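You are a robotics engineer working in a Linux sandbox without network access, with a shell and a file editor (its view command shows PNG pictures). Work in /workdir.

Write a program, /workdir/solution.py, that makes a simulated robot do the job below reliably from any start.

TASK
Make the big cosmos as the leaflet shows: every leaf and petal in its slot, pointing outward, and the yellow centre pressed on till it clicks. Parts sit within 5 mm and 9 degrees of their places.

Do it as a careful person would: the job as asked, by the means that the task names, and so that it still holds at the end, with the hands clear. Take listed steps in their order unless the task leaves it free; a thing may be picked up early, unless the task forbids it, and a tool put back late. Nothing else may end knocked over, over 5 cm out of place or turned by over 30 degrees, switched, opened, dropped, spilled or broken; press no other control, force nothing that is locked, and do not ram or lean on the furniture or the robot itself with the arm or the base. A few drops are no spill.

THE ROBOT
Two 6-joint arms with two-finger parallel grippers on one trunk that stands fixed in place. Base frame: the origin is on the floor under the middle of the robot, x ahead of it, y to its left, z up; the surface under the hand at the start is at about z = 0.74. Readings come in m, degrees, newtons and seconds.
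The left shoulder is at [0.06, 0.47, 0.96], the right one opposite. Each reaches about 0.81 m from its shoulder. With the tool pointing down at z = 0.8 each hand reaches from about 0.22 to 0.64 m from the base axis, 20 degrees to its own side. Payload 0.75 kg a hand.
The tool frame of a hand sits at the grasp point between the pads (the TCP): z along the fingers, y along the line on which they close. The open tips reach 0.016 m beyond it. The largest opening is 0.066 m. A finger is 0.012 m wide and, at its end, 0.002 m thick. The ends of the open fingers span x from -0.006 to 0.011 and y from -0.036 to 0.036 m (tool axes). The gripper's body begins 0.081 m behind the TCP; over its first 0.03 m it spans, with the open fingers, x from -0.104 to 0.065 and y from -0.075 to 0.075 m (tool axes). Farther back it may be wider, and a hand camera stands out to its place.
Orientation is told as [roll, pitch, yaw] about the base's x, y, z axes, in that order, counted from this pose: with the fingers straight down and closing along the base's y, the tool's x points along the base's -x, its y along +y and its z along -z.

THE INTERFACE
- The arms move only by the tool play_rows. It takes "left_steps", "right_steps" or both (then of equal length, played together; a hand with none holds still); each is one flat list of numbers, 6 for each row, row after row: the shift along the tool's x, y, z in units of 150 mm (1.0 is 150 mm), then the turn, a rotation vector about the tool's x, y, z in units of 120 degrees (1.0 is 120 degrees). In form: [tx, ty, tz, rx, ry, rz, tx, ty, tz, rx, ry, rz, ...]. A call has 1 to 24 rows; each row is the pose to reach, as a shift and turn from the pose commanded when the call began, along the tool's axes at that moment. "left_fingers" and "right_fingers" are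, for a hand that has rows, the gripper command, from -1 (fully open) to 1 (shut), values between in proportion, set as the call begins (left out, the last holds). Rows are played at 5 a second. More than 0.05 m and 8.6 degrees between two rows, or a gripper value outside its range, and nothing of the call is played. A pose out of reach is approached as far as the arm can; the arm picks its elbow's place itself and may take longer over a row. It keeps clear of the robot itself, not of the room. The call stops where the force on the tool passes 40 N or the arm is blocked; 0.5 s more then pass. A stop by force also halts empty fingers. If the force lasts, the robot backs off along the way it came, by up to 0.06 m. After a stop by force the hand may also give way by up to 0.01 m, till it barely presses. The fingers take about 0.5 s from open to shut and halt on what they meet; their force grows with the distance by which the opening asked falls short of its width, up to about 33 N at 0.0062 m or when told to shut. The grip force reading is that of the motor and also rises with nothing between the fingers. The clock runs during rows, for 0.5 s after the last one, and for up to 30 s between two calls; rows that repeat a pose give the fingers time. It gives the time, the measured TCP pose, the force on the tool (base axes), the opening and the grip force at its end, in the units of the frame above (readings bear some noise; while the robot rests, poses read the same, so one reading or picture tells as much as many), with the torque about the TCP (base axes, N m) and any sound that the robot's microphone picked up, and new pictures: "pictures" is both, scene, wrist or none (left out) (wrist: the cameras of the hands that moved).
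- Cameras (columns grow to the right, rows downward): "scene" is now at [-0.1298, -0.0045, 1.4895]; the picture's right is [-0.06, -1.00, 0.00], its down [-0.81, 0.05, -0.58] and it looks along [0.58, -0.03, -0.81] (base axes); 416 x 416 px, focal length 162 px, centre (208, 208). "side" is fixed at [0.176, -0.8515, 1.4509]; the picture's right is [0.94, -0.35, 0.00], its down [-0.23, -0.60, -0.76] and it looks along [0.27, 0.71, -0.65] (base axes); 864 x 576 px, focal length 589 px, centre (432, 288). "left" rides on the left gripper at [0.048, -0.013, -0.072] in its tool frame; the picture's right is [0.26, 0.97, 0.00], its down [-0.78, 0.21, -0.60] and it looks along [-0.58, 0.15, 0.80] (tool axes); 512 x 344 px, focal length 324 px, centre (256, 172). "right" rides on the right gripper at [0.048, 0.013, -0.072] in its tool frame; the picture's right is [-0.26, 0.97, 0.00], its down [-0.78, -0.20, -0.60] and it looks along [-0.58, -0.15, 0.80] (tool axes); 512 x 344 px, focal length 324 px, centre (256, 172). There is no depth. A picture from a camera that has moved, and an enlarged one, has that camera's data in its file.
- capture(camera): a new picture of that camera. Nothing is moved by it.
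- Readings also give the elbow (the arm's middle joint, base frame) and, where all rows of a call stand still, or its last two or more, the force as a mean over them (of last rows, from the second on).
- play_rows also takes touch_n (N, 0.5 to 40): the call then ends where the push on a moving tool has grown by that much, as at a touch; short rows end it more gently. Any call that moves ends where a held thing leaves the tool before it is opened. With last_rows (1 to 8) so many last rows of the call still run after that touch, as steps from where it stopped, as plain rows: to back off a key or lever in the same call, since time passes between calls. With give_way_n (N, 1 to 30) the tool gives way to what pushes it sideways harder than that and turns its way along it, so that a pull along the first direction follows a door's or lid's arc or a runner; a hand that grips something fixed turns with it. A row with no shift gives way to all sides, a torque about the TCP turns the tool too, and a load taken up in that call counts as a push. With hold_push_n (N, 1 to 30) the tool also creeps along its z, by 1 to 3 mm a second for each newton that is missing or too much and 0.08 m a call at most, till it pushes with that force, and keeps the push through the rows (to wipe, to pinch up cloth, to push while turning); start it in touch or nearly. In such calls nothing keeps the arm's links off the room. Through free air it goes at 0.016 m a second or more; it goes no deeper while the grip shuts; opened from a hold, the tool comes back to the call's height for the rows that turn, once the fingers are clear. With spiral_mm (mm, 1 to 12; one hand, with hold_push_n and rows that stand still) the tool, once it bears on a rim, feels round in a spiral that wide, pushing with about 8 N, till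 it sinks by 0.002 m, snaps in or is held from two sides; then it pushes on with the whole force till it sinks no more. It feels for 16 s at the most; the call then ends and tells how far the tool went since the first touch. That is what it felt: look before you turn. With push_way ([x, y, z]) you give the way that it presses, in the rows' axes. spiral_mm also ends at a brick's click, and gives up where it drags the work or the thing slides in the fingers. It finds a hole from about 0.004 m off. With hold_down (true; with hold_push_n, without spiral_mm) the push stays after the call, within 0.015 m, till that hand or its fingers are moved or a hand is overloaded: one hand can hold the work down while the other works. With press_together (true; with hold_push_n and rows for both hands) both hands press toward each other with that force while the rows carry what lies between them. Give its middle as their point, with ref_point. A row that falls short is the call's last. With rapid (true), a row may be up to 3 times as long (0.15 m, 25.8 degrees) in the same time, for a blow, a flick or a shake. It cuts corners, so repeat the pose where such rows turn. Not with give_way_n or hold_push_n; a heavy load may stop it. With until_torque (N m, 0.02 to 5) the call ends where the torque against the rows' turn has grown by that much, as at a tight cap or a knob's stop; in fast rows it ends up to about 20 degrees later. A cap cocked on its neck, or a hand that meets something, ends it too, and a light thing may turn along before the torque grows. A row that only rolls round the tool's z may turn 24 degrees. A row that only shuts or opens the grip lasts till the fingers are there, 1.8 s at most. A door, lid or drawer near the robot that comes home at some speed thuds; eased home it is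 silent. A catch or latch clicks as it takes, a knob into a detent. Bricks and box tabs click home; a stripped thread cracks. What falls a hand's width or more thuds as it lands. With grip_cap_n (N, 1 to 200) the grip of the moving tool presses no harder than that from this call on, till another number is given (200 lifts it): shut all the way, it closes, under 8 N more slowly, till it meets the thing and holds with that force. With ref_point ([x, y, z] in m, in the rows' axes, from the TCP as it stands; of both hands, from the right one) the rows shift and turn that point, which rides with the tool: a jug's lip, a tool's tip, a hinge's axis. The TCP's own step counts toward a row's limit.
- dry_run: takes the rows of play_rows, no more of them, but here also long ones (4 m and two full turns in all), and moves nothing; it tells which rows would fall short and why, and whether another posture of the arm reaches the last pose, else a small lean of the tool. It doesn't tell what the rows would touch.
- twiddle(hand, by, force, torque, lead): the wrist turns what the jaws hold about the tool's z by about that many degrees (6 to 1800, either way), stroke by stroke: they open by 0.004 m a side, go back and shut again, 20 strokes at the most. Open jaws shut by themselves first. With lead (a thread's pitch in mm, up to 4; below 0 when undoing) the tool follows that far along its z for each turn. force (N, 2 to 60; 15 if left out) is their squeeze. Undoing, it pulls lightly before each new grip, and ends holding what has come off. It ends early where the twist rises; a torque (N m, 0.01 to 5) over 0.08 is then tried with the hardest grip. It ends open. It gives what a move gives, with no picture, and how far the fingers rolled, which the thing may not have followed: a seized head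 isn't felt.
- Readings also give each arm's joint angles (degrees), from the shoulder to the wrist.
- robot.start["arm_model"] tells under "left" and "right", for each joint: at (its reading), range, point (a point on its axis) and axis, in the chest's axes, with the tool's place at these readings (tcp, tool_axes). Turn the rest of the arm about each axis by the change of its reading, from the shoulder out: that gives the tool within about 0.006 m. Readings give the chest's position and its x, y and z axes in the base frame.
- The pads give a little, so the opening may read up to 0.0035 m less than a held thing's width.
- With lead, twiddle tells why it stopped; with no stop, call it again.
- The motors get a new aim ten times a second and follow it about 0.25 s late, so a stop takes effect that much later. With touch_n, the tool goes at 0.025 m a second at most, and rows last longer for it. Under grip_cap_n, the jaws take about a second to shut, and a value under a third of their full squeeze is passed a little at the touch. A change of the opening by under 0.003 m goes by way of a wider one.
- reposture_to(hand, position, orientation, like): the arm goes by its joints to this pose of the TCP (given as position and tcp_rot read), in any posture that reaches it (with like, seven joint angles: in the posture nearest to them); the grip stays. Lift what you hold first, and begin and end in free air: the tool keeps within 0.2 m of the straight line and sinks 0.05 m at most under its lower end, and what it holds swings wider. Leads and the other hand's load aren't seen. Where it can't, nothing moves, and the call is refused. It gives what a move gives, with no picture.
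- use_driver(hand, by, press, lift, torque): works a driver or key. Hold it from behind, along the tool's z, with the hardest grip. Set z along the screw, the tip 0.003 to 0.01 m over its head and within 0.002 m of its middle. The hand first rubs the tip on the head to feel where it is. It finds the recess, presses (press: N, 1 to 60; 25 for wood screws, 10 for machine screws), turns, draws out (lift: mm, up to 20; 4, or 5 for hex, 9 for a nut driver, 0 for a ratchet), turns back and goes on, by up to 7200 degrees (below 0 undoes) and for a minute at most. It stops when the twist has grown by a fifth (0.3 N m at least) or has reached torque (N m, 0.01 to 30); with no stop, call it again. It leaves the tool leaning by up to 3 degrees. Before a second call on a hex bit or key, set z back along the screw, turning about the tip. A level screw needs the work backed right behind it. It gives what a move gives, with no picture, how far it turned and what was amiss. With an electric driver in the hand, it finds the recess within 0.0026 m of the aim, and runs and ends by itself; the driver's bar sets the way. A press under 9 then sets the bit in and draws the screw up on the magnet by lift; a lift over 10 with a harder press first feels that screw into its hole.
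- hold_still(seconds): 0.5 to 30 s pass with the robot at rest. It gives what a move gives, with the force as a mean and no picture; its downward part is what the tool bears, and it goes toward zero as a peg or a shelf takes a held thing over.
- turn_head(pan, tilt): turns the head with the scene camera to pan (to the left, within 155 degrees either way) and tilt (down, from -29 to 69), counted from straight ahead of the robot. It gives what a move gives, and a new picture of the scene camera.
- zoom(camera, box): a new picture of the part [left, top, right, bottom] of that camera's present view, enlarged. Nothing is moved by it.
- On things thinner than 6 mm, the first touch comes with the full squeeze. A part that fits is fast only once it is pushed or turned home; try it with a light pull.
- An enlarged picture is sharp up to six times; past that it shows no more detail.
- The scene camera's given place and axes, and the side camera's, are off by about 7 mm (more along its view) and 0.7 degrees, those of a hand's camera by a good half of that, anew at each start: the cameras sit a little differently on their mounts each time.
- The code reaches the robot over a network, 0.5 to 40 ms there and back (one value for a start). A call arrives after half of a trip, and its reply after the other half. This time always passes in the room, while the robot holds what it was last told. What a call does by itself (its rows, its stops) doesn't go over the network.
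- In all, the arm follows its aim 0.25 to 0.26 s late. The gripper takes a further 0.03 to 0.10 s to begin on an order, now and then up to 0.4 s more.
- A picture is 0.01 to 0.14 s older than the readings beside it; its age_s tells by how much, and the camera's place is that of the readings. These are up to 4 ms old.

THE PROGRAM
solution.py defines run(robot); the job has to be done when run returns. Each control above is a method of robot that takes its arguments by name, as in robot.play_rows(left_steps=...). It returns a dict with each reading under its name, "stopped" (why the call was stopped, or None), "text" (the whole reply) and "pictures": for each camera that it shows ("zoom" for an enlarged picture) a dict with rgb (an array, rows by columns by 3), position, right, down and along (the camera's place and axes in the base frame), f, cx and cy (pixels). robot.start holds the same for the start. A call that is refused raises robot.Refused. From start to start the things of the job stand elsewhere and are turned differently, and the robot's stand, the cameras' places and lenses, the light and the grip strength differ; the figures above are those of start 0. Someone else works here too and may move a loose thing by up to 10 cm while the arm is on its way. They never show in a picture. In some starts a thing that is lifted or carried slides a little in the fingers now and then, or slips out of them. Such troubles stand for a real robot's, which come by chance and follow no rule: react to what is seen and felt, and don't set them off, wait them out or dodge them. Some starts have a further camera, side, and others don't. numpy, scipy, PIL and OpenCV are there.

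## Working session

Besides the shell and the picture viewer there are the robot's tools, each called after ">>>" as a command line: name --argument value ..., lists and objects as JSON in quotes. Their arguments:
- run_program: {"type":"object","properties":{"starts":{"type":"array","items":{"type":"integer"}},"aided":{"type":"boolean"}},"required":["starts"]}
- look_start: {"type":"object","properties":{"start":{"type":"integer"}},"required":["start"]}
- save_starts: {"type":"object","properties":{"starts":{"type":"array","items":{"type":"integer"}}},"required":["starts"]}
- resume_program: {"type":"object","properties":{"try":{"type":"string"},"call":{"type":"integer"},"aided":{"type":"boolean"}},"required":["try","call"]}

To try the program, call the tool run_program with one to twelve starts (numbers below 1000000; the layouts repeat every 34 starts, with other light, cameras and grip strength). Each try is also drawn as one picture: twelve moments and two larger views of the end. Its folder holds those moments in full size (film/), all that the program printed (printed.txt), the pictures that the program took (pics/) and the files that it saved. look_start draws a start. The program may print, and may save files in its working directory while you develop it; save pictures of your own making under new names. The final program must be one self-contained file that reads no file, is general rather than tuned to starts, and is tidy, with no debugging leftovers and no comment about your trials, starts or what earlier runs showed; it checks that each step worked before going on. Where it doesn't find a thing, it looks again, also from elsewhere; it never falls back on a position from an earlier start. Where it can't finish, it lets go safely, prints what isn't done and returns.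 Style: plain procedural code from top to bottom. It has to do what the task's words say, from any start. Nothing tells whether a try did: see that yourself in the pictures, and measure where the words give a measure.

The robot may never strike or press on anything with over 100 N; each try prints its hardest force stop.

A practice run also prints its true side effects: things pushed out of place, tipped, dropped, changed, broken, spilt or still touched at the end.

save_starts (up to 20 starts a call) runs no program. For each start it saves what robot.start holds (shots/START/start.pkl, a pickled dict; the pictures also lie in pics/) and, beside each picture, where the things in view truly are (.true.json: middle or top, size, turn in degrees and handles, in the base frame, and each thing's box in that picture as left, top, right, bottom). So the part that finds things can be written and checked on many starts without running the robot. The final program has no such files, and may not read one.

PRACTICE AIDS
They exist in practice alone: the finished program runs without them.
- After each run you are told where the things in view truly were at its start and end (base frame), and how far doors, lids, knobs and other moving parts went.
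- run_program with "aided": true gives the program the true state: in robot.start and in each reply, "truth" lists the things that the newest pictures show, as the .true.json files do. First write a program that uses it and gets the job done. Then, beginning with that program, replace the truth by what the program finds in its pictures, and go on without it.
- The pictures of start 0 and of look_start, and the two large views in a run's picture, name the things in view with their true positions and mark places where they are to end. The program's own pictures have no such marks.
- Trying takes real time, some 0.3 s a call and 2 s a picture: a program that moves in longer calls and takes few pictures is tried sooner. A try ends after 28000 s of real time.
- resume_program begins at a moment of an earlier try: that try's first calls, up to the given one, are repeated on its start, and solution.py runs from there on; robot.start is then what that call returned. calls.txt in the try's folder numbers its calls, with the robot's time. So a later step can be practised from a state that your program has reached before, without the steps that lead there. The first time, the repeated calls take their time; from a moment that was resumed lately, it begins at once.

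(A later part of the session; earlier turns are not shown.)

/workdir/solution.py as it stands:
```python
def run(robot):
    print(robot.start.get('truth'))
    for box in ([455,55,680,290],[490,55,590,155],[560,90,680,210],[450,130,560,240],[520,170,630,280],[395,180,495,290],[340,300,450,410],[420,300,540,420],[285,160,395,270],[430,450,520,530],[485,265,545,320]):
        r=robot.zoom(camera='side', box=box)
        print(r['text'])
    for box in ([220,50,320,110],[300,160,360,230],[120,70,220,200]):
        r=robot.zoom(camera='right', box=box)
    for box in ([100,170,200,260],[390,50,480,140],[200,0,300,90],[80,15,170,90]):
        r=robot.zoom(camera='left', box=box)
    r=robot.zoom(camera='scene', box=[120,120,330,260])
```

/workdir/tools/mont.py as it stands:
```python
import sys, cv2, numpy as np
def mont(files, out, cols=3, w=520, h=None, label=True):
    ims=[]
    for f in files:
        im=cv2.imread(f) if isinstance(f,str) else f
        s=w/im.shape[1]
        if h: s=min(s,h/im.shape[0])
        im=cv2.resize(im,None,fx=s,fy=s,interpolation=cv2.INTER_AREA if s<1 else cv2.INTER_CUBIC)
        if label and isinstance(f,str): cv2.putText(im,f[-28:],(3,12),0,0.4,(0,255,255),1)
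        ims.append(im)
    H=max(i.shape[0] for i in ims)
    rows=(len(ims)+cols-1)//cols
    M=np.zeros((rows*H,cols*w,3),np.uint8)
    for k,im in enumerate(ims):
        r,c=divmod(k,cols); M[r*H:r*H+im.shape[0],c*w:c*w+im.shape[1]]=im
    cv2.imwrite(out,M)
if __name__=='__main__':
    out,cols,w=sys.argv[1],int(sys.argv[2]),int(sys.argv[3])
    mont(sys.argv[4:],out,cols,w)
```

```bash
cd /workdir; cat > dev/lib0.py <<'E'
import time, pickle
import numpy as np, cv2
from scipy.spatial.transform import Rotation as Rot
np.set_printoptions(precision=4, suppress=True, linewidth=160)
D=np.radians
def rx(a): c,s=np.cos(a),np.sin(a); return np.array([[1,0,0],[0,c,-s],[0,s,c]])
def ry(a): c,s=np.cos(a),np.sin(a); return np.array([[c,0,s],[0,1,0],[-s,0,c]])
def rz(a): c,s=np.cos(a),np.sin(a); return np.array([[c,-s,0],[s,c,0],[0,0,1]])
def pose(R,p):
    T=np.eye(4); T[:3,:3]=R; T[:3,3]=p; return T
def inv(T): return pose(T[:3,:3].T,-T[:3,:3].T@T[:3,3])
def rvec(R): return Rot.from_matrix(R).as_rotvec()
def rmat(v): return Rot.from_rotvec(v).as_matrix()
DOWN=np.diag([-1.,1,-1])
SH={'left':np.array([.06,.47,.96]),'right':np.array([.06,-.47,.96])}
def fk(h,q):
    R1=rz(q[0]); w=SH[h]+R1@(ry(q[1])@[.0595,0,.3]+ry(q[1]+q[2])@[0,0,.3])
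    R=R1@ry(q[1]+q[2])@rz(q[3])@ry(q[4])@rz(q[5])
    return pose(R,w+.1998*R[:,2])
L1=np.hypot(.0595,.3); A1=np.arctan2(.0595,.3)
def ik(h,T):
    w=T[:3,3]-.1998*T[:3,2]-SH[h]
    d=np.linalg.norm(w); c=(d*d-L1*L1-.09)/(2*L1*.3)
    if abs(c)>1: return None
    b=np.arccos(c); q1=np.arctan2(w[1],w[0])
    q2=np.arctan2(np.hypot(w[0],w[1]),w[2])-np.arctan2(.3*np.sin(b),L1+.3*np.cos(b))-A1
    q3=b+A1
    M=(rz(q1)@ry(q2+q3)).T@T[:3,:3]
    q5=np.arccos(np.clip(M[2,2],-1,1)); q4=np.arctan2(M[1,2],M[0,2]); q6=np.arctan2(M[2,1],-M[2,0])
    return np.array([q1,q2,q3,q4,q5,q6])
def joints(r,h):
    a=D(r[h+'_joint angles']); s=-1 if h=='left' else 1
    return np.array([s*a[0],a[1],a[3],s*a[4],a[5],s*a[6]])
def read(r,h):
    a=D(r[h+'_tcp_rot']); return pose(rz(a[2])@ry(a[1])@rx(a[0])@DOWN,r[h+'_position'])
def tool(p,yaw,lean=0):
    "blade direction yaw (tool -x), lean: hand tips toward the blade direction"
    return pose(rz(D(yaw))@ry(D(lean))@DOWN,p)
class S: pass
def init(robot):
    S.robot=robot; S.r=robot.start; S.cmd={}; S.log=[]
    for h in SH:
        T=read(S.r,h); S.cmd[h]=pose(DOWN,T[:3,3])
def play(h,Ts,**kw):
    out=None
    for k in range(0,len(Ts),24):
        rows=[]; C=inv(S.cmd[h])
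        for T in Ts[k:k+24]:
            X=C@T; rows+=list(X[:3,3]/.15)+list(rvec(X[:3,:3])/D(120))
        out=S.robot.play_rows(**{h+'_steps':[float(x) for x in rows]},**kw)
        S.cmd[h]=Ts[k:k+24][-1]; S.r=out
        if out['stopped']: print('STOP',out['text']); break
    return out
def line(A,B,step=.03,astep=7):
    v=rvec(A[:3,:3].T@B[:3,:3]); n=max(1,int(np.ceil(max(np.linalg.norm(B[:3,3]-A[:3,3])/step,np.linalg.norm(v)/D(astep)))))
    return [pose(A[:3,:3]@rmat(v*t),A[:3,3]*(1-t)+B[:3,3]*t) for t in np.arange(1,n+1)/n]
def jpath(h,A,B):
    qa,qb=ik(h,A),ik(h,B)
    for n in range(1,200):
        Ts=[fk(h,qa+(qb-qa)*t) for t in np.arange(0,n+1)/n]
        if all(np.linalg.norm(a[:3,3]-b[:3,3])<.04 and np.linalg.norm(rvec(a[:3,:3].T@b[:3,:3]))<D(8) for a,b in zip(Ts,Ts[1:])): return Ts[1:]
def err(h):
    T=read(S.r,h); C=S.cmd[h]
    return np.r_[(T[:3,3]-C[:3,3])*1000,np.degrees(rvec(T[:3,:3]@C[:3,:3].T))].round(1)
def zoom_at(cam,pic,P,half):
    d=np.array(P)-pic['position']; z=d@pic['along']; u=d@pic['right']/z*pic['f']+pic['cx']; v=d@pic['down']/z*pic['f']+pic['cy']
    H,W=pic['rgb'].shape[:2]; b=half*pic['f']/z; a=b*W/H
    a=min(a,W/2); b=min(b,H/2)
    u=np.clip(u,a,W-a); v=np.clip(v,b,H-b)
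    return S.robot.zoom(camera=cam,box=[float(u-a),float(v-b),float(u+a),float(v+b)])['pictures']['zoom']
E
cat > dev/e1.py <<'E'
def run(robot):
    init(robot)
    t0=time.time()
    c=np.array([.445,.056,.87])
    r=play('right',jpath('right',S.cmd['right'],tool([.3,-.35,1.0],0)))
    print(r['text']); print(err('right'))
    h='left'
    for yaw,lean,back in [(-45,0,.08),(-45,30,.08),(45,0,.08),(45,30,.08),(120,0,.08),(120,30,.08),(-135,0,.08),(-135,-25,.08)]:
        T=tool(c,yaw,lean); T[:3,3]-=T[:3,2]*back
        T[:3,3]+=0
        if ik(h,T) is None: print('no ik',yaw,lean); continue
        r=play(h,jpath(h,S.cmd[h],T)+[T],pictures='wrist')
        print(yaw,lean,err(h),np.degrees(joints(r,h)-ik(h,T)).round(2),r[h+'_force'],r['time_s'],time.time()-t0)
        zoom_at(h,r['pictures'][h],c,.06)
    print(r['text'])
    print([k for k in r])
    side=robot.start['pictures']['side']
    zoom_at('side',side,S.cmd[h][:3,3]+[0,0,.06],.13)
E
cat dev/lib0.py dev/e1.py > solution.py
```

```text
(no output)
```

>>> run_program --starts '[1]'

```text
start 1: the program ran to its end; ended at 23 s after 17 calls; force stops 0; side effects: none; picture: runs/004_start1/film.png
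truly, at the start (base frame, m): flower stand middle [0.445, 0.056, 0.816], turned 81.0 degrees; large petal middle [0.34, 0.436, 0.767], turned -1.0 degrees; large petal middle [0.338, 0.366, 0.767], turned -1.0 degrees; large petal middle [0.337, 0.296, 0.767], turned -1.0 degrees; large petal middle [0.335, 0.226, 0.767], turned -1.0 degrees; large petal middle [0.565, 0.51, 0.742], turned 93.0 degrees; large petal middle [0.525, 0.399, 0.742], turned -149.0 degrees; large petal middle [0.478, 0.294, 0.767], turned -1.0 degrees; large petal middle [0.483, 0.2, 0.752], turned -175.0 degrees; small petal middle [0.311, 0.135, 0.742], turned -13.0 degrees; small petal middle [0.34, -0.115, 0.752], turned 155.0 degrees; small petal middle [0.316, 0.046, 0.742], turned -56.0 degrees; small petal middle [0.608, -0.173, 0.742], turned 88.0 degrees; small petal middle [0.34, -0.373, 0.742], turned 51.0 degrees; crepe leaf middle [0.58, 0.01, 0.742], turned -94.0 degrees; crepe leaf middle [0.507, -0.411, 0.742], turned -123.0 degrees
truly, at the end (base frame, m): flower stand middle [0.446, -0.023, 0.816], turned 83.0 degrees; large petal middle [0.34, 0.436, 0.767], turned -1.0 degrees; large petal middle [0.338, 0.366, 0.767], turned -1.0 degrees; large petal middle [0.337, 0.296, 0.767], turned -1.0 degrees; large petal middle [0.335, 0.226, 0.767], turned -1.0 degrees; large petal middle [0.565, 0.51, 0.742], turned 93.0 degrees; large petal middle [0.525, 0.399, 0.742], turned -149.0 degrees; large petal middle [0.478, 0.294, 0.767], turned -1.0 degrees; large petal middle [0.483, 0.2, 0.752], turned -175.0 degrees; small petal middle [0.311, 0.135, 0.742], turned -13.0 degrees; small petal middle [0.34, -0.115, 0.752], turned 155.0 degrees; small petal middle [0.316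, 0.046, 0.742], turned -56.0 degrees; small petal middle [0.608, -0.173, 0.742], turned 88.0 degrees; small petal middle [0.34, -0.373, 0.742], turned 51.0 degrees; crepe leaf middle [0.58, 0.01, 0.742], turned -94.0 degrees; crepe leaf middle [0.507, -0.411, 0.742], turned -123.0 degrees
_tcp_rot: [-0.3, 0.6, 0.3]
right_force: [2.4, 1.6, 0.2]
right_wrist_torque: [-0.05, 0.07, -0.01]
right_opening: 0.0661
right_grip_force: 0.0
right_joint angles: [26.7, -15.3, 0.0, 117.3, 0.0, 78.6, 26.3]
right_elbow: [0.0427, -0.4798, 1.2669]
right joints allow a turn about the tool's z of: [150.0, -200.0]
chest position: [0.0001, 0.0, 0.96]
chest axes: [[1.0, 0.0, 0.0], [0.0, 1.0, 0.0], [0.0, 0.0, 1.0]]
head pan, tilt: [4.3, 59.5]
[ 1.   1.   2.7 -0.3  0.6  0.3]
-45 0 [ 0.   0.  -1.2  0.7  0.6  0.3] [-0.02  1.73 -3.02  0.1   2.19 -0.22] [-6.8, 8.0, -1.9] 4.0 4.843960762023926
no ik -45 30
45 0 [-0.3  0.  -2.1  0.9  0.8 -0.3] [-0.02  2.23 -3.82 -0.    2.89  0.38] [0.5, 0.5, 0.3] 7.1 10.30740761756897
45 30 [1.8 1.4 0.3 0.8 0.3 0.1] [ 0.07  1.69 -3.49  0.21  2.12 -1.18] [1.7, -1.6, 1.9] 8.7 13.499663352966309
120 0 [ -0.6   0.3 -15.6   1.8   1.9  -0.4] [ 0.08  3.43 -3.62 -0.3   2.69  0.48] [3.6, -3.7, -1.1] 11.6 17.328561067581177
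120 30 [-0.4 -0.3 -9.9  1.4  1.4 -0.4] [ 0.01  1.57 -0.99  0.09  1.45  0.1 ] [4.8, -3.8, -1.2] 13.2 19.963578939437866
-135 0 [ 1.3  0.7 -4.4  0.8  1.   0.1] [ 0.18  2.53 -3.92 -0.1   2.79  0.08] [4.3, -4.3, 1.4] 21.2 28.00196671485901
-135 -25 [ 1.3  1.4 -1.5  0.9  0.3  0.1] [-0.02  1.35 -2.44  0.45  1.57 -0.84] [-2.2, 1.7, -0.3] 22.8 31.38124918937683
time_s: 22.8
left_position: [0.4702, 0.0813, 0.941]
left_tcp_rot: [-0.9, -24.6, -134.5]
left_force: [-2.2, 1.7, -0.3]
left_wrist_torque: [0.0, -0.04, 0.0]
left_opening: 0.066
left_grip_force: 0.2
left_joint angles: [35.2, 54.1, 0.0, 29.2, 24.5, 100.8, -95.7]
left_elbow: [0.2869, 0.312, 1.0872]
right_position: [0.2992, -0.3502, 1.0016]
right_tcp_rot: [-0.2, 0.6, 0.2]
right_force: [2.6, 0.1, 0.3]
right_wrist_torque: [-0.04, 0.0, 0.01]
right_opening: 0.0661
right_grip_force: 0.0
right_joint angles: [26.5, -15.6, 0.0, 117.8, 0.1, 78.5, 26.3]
right_elbow: [0.0395, -0.4795, 1.2674]
left joints allow a turn about the tool's z of: [80.0, -270.0]
chest position: [0.0001, 0.0, 0.96]
chest axes: [[1.0, 0.0, 0.0], [0.0, 1.0, 0.0], [0.0, 0.0, 1.0]]
head pan, tilt: [4.3, 59.5]
['stopped', 'text', 'time_s', 'left_position', 'left_tcp_rot', 'left_force', 'left_wrist_torque', 'left_opening', 'left_grip_force', 'left_joint angles', 'left_elbow', 'right_position', 'right_tcp_rot', 'right_force', 'right_wrist_torque', 'right_opening', 'right_grip_force', 'right_joint angles', 'right_elbow', "left joints allow a turn about the tool's z of", 'chest position', 'chest axes', 'head pan, tilt', 'pictures']
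```

View /workdir/runs/004_start1/film.png

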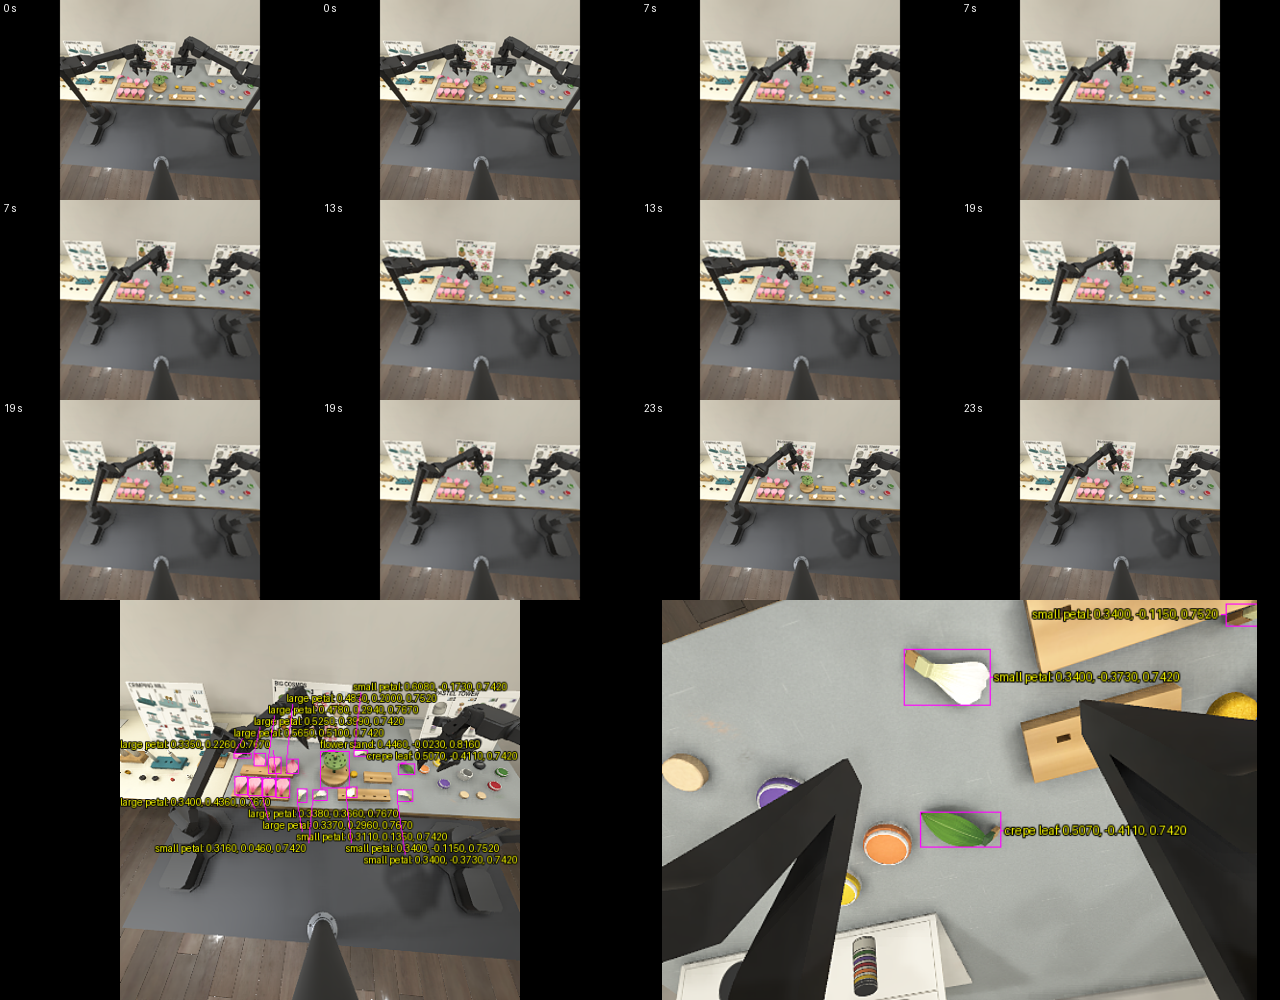

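```bash
cd /workdir; P=runs/004_start1/pics; ls $P | tr '\n' ' '; cat runs/004_start1/calls.txt | tr '\n' ';'; python3 tools/mont.py tmp/a.png 3 512 $P/0*[1-9]_left.png $P/01*0_left.png
```

```text
000_left.json 000_left.png 000_right.json 000_right.png 000_scene.json 000_scene.png 000_side.json 000_side.png 002_left.json 002_left.png 003_zoom.json 003_zoom.png 004_left.json 004_left.png 006_zoom.json 006_zoom.png 007_left.json 007_left.png 008_zoom.json 008_zoom.png 009_left.json 009_left.png 010_zoom.json 010_zoom.png 011_left.json 011_left.png 013_zoom.json 013_zoom.png 014_left.json 014_left.png 016_left.json 016_left.png 017_zoom.json 017_zoom.png 018_left.json 018_left.png 019_zoom.json 019_zoom.png 020_zoom.json 020_zoom.png 1 2.0 s play_rows;2 4.0 s play_rows;3 4.0 s zoom;4 7.1 s play_rows;5 7.2 s zoom;6 8.7 s play_rows;7 8.7 s zoom;8 11.6 s play_rows;9 11.7 s zoom;10 13.2 s play_rows;11 13.2 s zoom;12 18.6 s play_rows;13 21.2 s play_rows;14 21.2 s zoom;15 22.8 s play_rows;16 22.8 s zoom;17 22.8 s zoom;[ WARN:0@0.115] global loadsave.cpp:275 findDecoder imread_('runs/004_start1/pics/01*0_left.png'): can't open/read file: check file path/integrity
Traceback (most recent call last):
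  File "/workdir/tools/mont.py", line 19, in <module>
    mont(sys.argv[4:],out,cols,w)
    ~~~~^^^^^^^^^^^^^^^^^^^^^^^^^
  File "/workdir/tools/mont.py", line 6, in mont
    s=w/im.shape[1]
        ^^^^^^^^
AttributeError: 'NoneType' object has no attribute 'shape'
```

View /workdir/tmp/a.png

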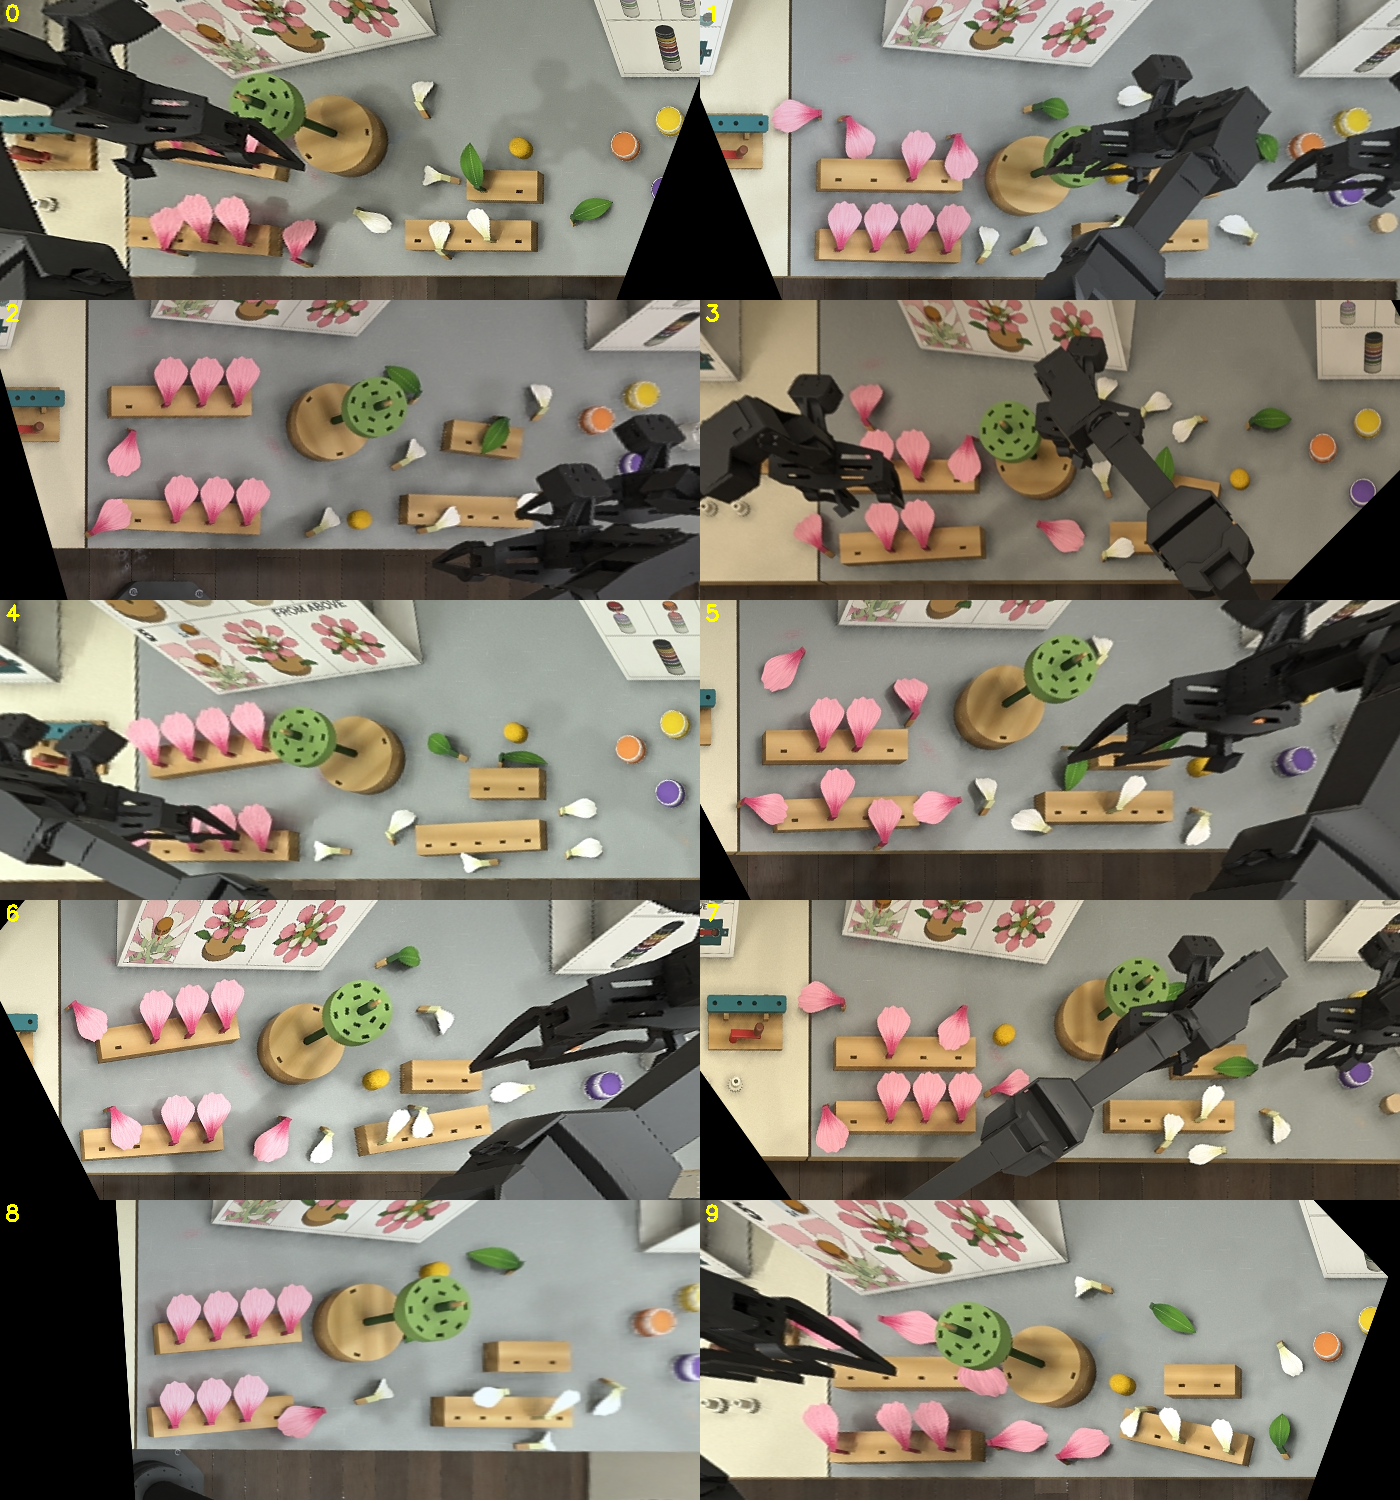

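```bash
cd /workdir; P=runs/004_start1/pics; python3 tools/mont.py tmp/a.png 3 512 $P/0*_left.png $P/020_zoom.png
```

```text
(no output)
```

View /workdir/tmp/a.png

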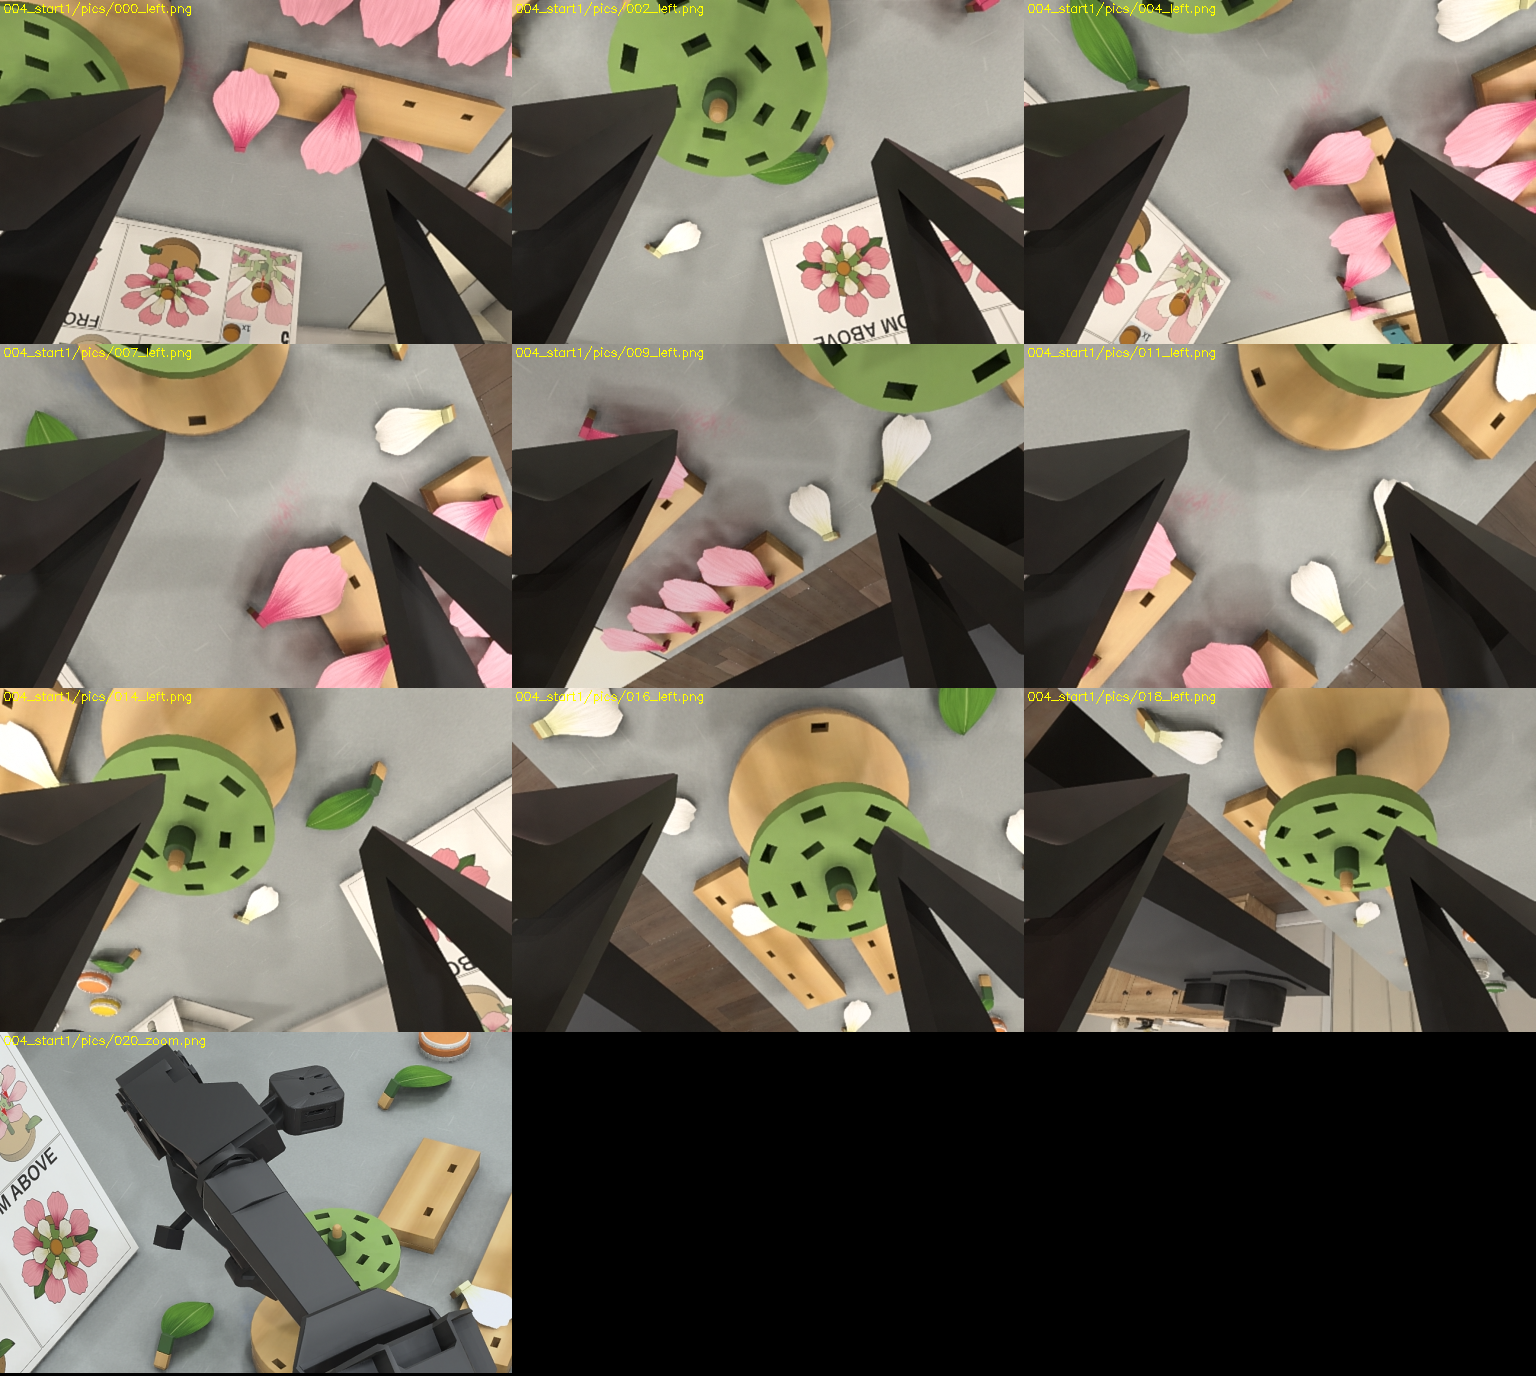

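```bash
cd /workdir; cat > dev/e2.py <<'E'
CAM={'left':(np.array([.048,-.013,-.072]),np.array([-.58,.15,.80])),'right':(np.array([.048,.013,-.072]),np.array([-.58,-.15,.80]))}
LOG=[]
def view(h,P,yaw,lean,dist,half,tag):
    T=tool([0,0,0],yaw,lean); c,a=CAM[h]
    T[:3,3]=np.array(P)-T[:3,:3]@(c+a*dist)
    q=ik(h,T)
    if q is None or abs(q[5])>D(172) or abs(q[4])>D(122): print('no ik',tag,yaw,lean); return
    U=S.cmd[h].copy(); 
    Ts=jpath(h,U,T)
    r=play(h,Ts+[T],pictures='wrist')
    z=zoom_at(h,r['pictures'][h],P,half)
    LOG.append(dict(tag=tag,h=h,r={k:v for k,v in r.items() if k!='pictures'},pic=r['pictures'][h],zoom=z,cmd=T))
    return r
def run(robot):
    init(robot)
    c=np.array([.463,.0,.857])
    play('right',jpath('right',S.cmd['right'],tool([.3,-.35,1.0],0)))
    for yaw,lean in [(-50,0),(-50,-20),(0,-15),(-100,-15),(90,25),(160,25)]:
        view('left',c,yaw,lean,.19,.06,'stand')
    for yaw,lean in [(-50,-40),(-20,-40),(-80,-40)]:
        view('left',c-[0,0,.04],yaw,lean,.27,.1,'standside')
    view('left',[.31,.258,.775],0,0,.17,.05,'Lup')
    for yaw,lean in [(0,30),(0,-25),(70,-25),(-80,-25),(120,0)]:
        view('left',[.33,.398,.775],yaw,lean,.19,.055,'Lup')
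    for yaw,lean in [(-104,0),(-104,30),(-15,-30),(50,-10)]:
        view('left',[.539,.455,.755],yaw,lean,.19,.055,'Llie')
    # gripper seen from the side camera and the head
    play('left',jpath('left',S.cmd['left'],tool([.3,.35,1.0],0)))
    for yaw,lean in [(-13,0),(-13,30),(70,-25),(-80,-25),(130,0)]:
        view('right',[.317,-.369,.778],yaw,lean,.17,.04,'Sup')
    for yaw,lean in [(-151,0),(-60,-20),(20,-20),(110,0)]:
        view('right',[.489,-.468,.755],yaw,lean,.17,.04,'Slie')
    for yaw,lean in [(7,0),(7,30),(90,-25),(-80,-25),(150,0)]:
        view('right',[.33,-.459,.755],yaw,lean,.18,.05,'Glie')
    for yaw,lean in [(40,-20),(0,-40)]:
        view('right',[.435,-.14,.755],yaw,lean,.17,.04,'centre')
    side=robot.start['pictures']['side']
    print(side['position'])
    for yaw,f in [(0,-1),(90,-1),(90,.65),(0,.65)]:
        T=tool([.4,-.3,.95],yaw,0)
        r=play('right',jpath('right',S.cmd['right'],T)+[T],right_fingers=f)
        z=zoom_at('side',side,T[:3,3]+[0,0,.09],.14)
        LOG.append(dict(tag='grip',h='right',r={k:v for k,v in r.items() if k!='pictures'},zoom=z,cmd=T))
    pickle.dump(LOG,open('log.pkl','wb'))
E
cat dev/lib0.py dev/e2.py > solution.py
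```

```text
(no output)
```

>>> run_program --starts '[9]' --aided true

```text
start 9: the program ran to its end; ended at 146 s after 87 calls; force stops 0; side effects: cosmos large7 on the floor; picture: runs/005_start9/film.png
truly, at the start (base frame, m): flower stand middle [0.463, 0.0, 0.816], turned -90.0 degrees; large petal middle [0.335, 0.398, 0.767], turned 1.0 degrees; large petal middle [0.321, 0.073, 0.742], turned -73.0 degrees; large petal middle [0.338, 0.258, 0.767], turned 1.0 degrees; large petal middle [0.339, 0.188, 0.767], turned 1.0 degrees; large petal middle [0.539, 0.455, 0.742], turned -104.0 degrees; large petal middle [0.548, 0.285, 0.742], turned -101.0 degrees; large petal middle [0.456, 0.145, 0.745], turned -171.0 degrees; large petal middle [0.303, -0.057, 0.742], turned -57.0 degrees; small petal middle [0.627, -0.072, 0.742], turned 89.0 degrees; small petal middle [0.489, -0.468, 0.742], turned -151.0 degrees; small petal middle [0.339, -0.272, 0.772], turned -13.0 degrees; small petal middle [0.357, -0.178, 0.752], turned 162.0 degrees; small petal middle [0.317, -0.369, 0.772], turned -13.0 degrees; crepe leaf middle [0.565, -0.237, 0.742], turned -120.0 degrees; crepe leaf middle [0.33, -0.459, 0.742], turned 7.0 degrees
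truly, at the end (base frame, m): flower stand middle [0.463, 0.0, 0.816], turned -90.0 degrees; large petal middle [0.335, 0.411, 0.767], turned 1.0 degrees; large petal middle [0.363, 0.158, 0.744], turned -3.0 degrees; large petal middle [0.337, 0.271, 0.767], turned 1.0 degrees; large petal middle [0.339, 0.201, 0.767], turned 1.0 degrees; large petal middle [0.539, 0.455, 0.742], turned -104.0 degrees; large petal middle [0.548, 0.285, 0.742], turned -101.0 degrees; large petal middle [0.456, 0.145, 0.745], turned -171.0 degrees; large petal middle [0.177, -0.009, 0.064], turned 73.0 degrees; small petal middle [0.627, -0.072, 0.742], turned 89.0 degrees; small petal middle [0.489, -0.468, 0.742], turned -151.0 degrees; small petal middle [0.334, 0.028, 0.772], turned -3.0 degrees; small petal middle [0.342, 0.099, 0.752], turned 138.0 degrees; small petal middle [0.328, -0.071, 0.773], turned -3.0 degrees; crepe leaf middle [0.565, -0.237, 0.742], turned -120.0 degrees; crepe leaf middle [0.33, -0.459, 0.742], turned 7.0 degrees
no ik stand 90 25
[ 0.1213 -0.8439  1.4225]
```

```bash
cd /workdir; ls runs/005_start9; cat > tools/showlog.py <<'E'
import pickle,sys,cv2
sys.path.insert(0,'/workdir/tools')
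from mont import mont
L=pickle.load(open(sys.argv[1],'rb')); tags=sys.argv[2].split(','); key=sys.argv[3]
ims=[]
for i,e in enumerate(L):
    if e['tag'] in tags:
        im=e[key]['rgb'][...,::-1].copy(); cv2.putText(im,f"{i} {e['tag']}",(4,16),0,.6,(0,255,255),1); ims.append(im)
mont(ims,sys.argv[4],int(sys.argv[5]),int(sys.argv[6]))
E
F=$(find runs/005_start9 -name log.pkl); python3 tools/showlog.py $F stand,standside,grip zoom tmp/a.png 3 512;  python3 tools/showlog.py $F Lup,Llie,Sup,Slie,Glie,centre zoom tmp/b.png 5 320
```

```text
calls.txt
film
film.png
log.pkl
pics
printed.txt
solution.py
```

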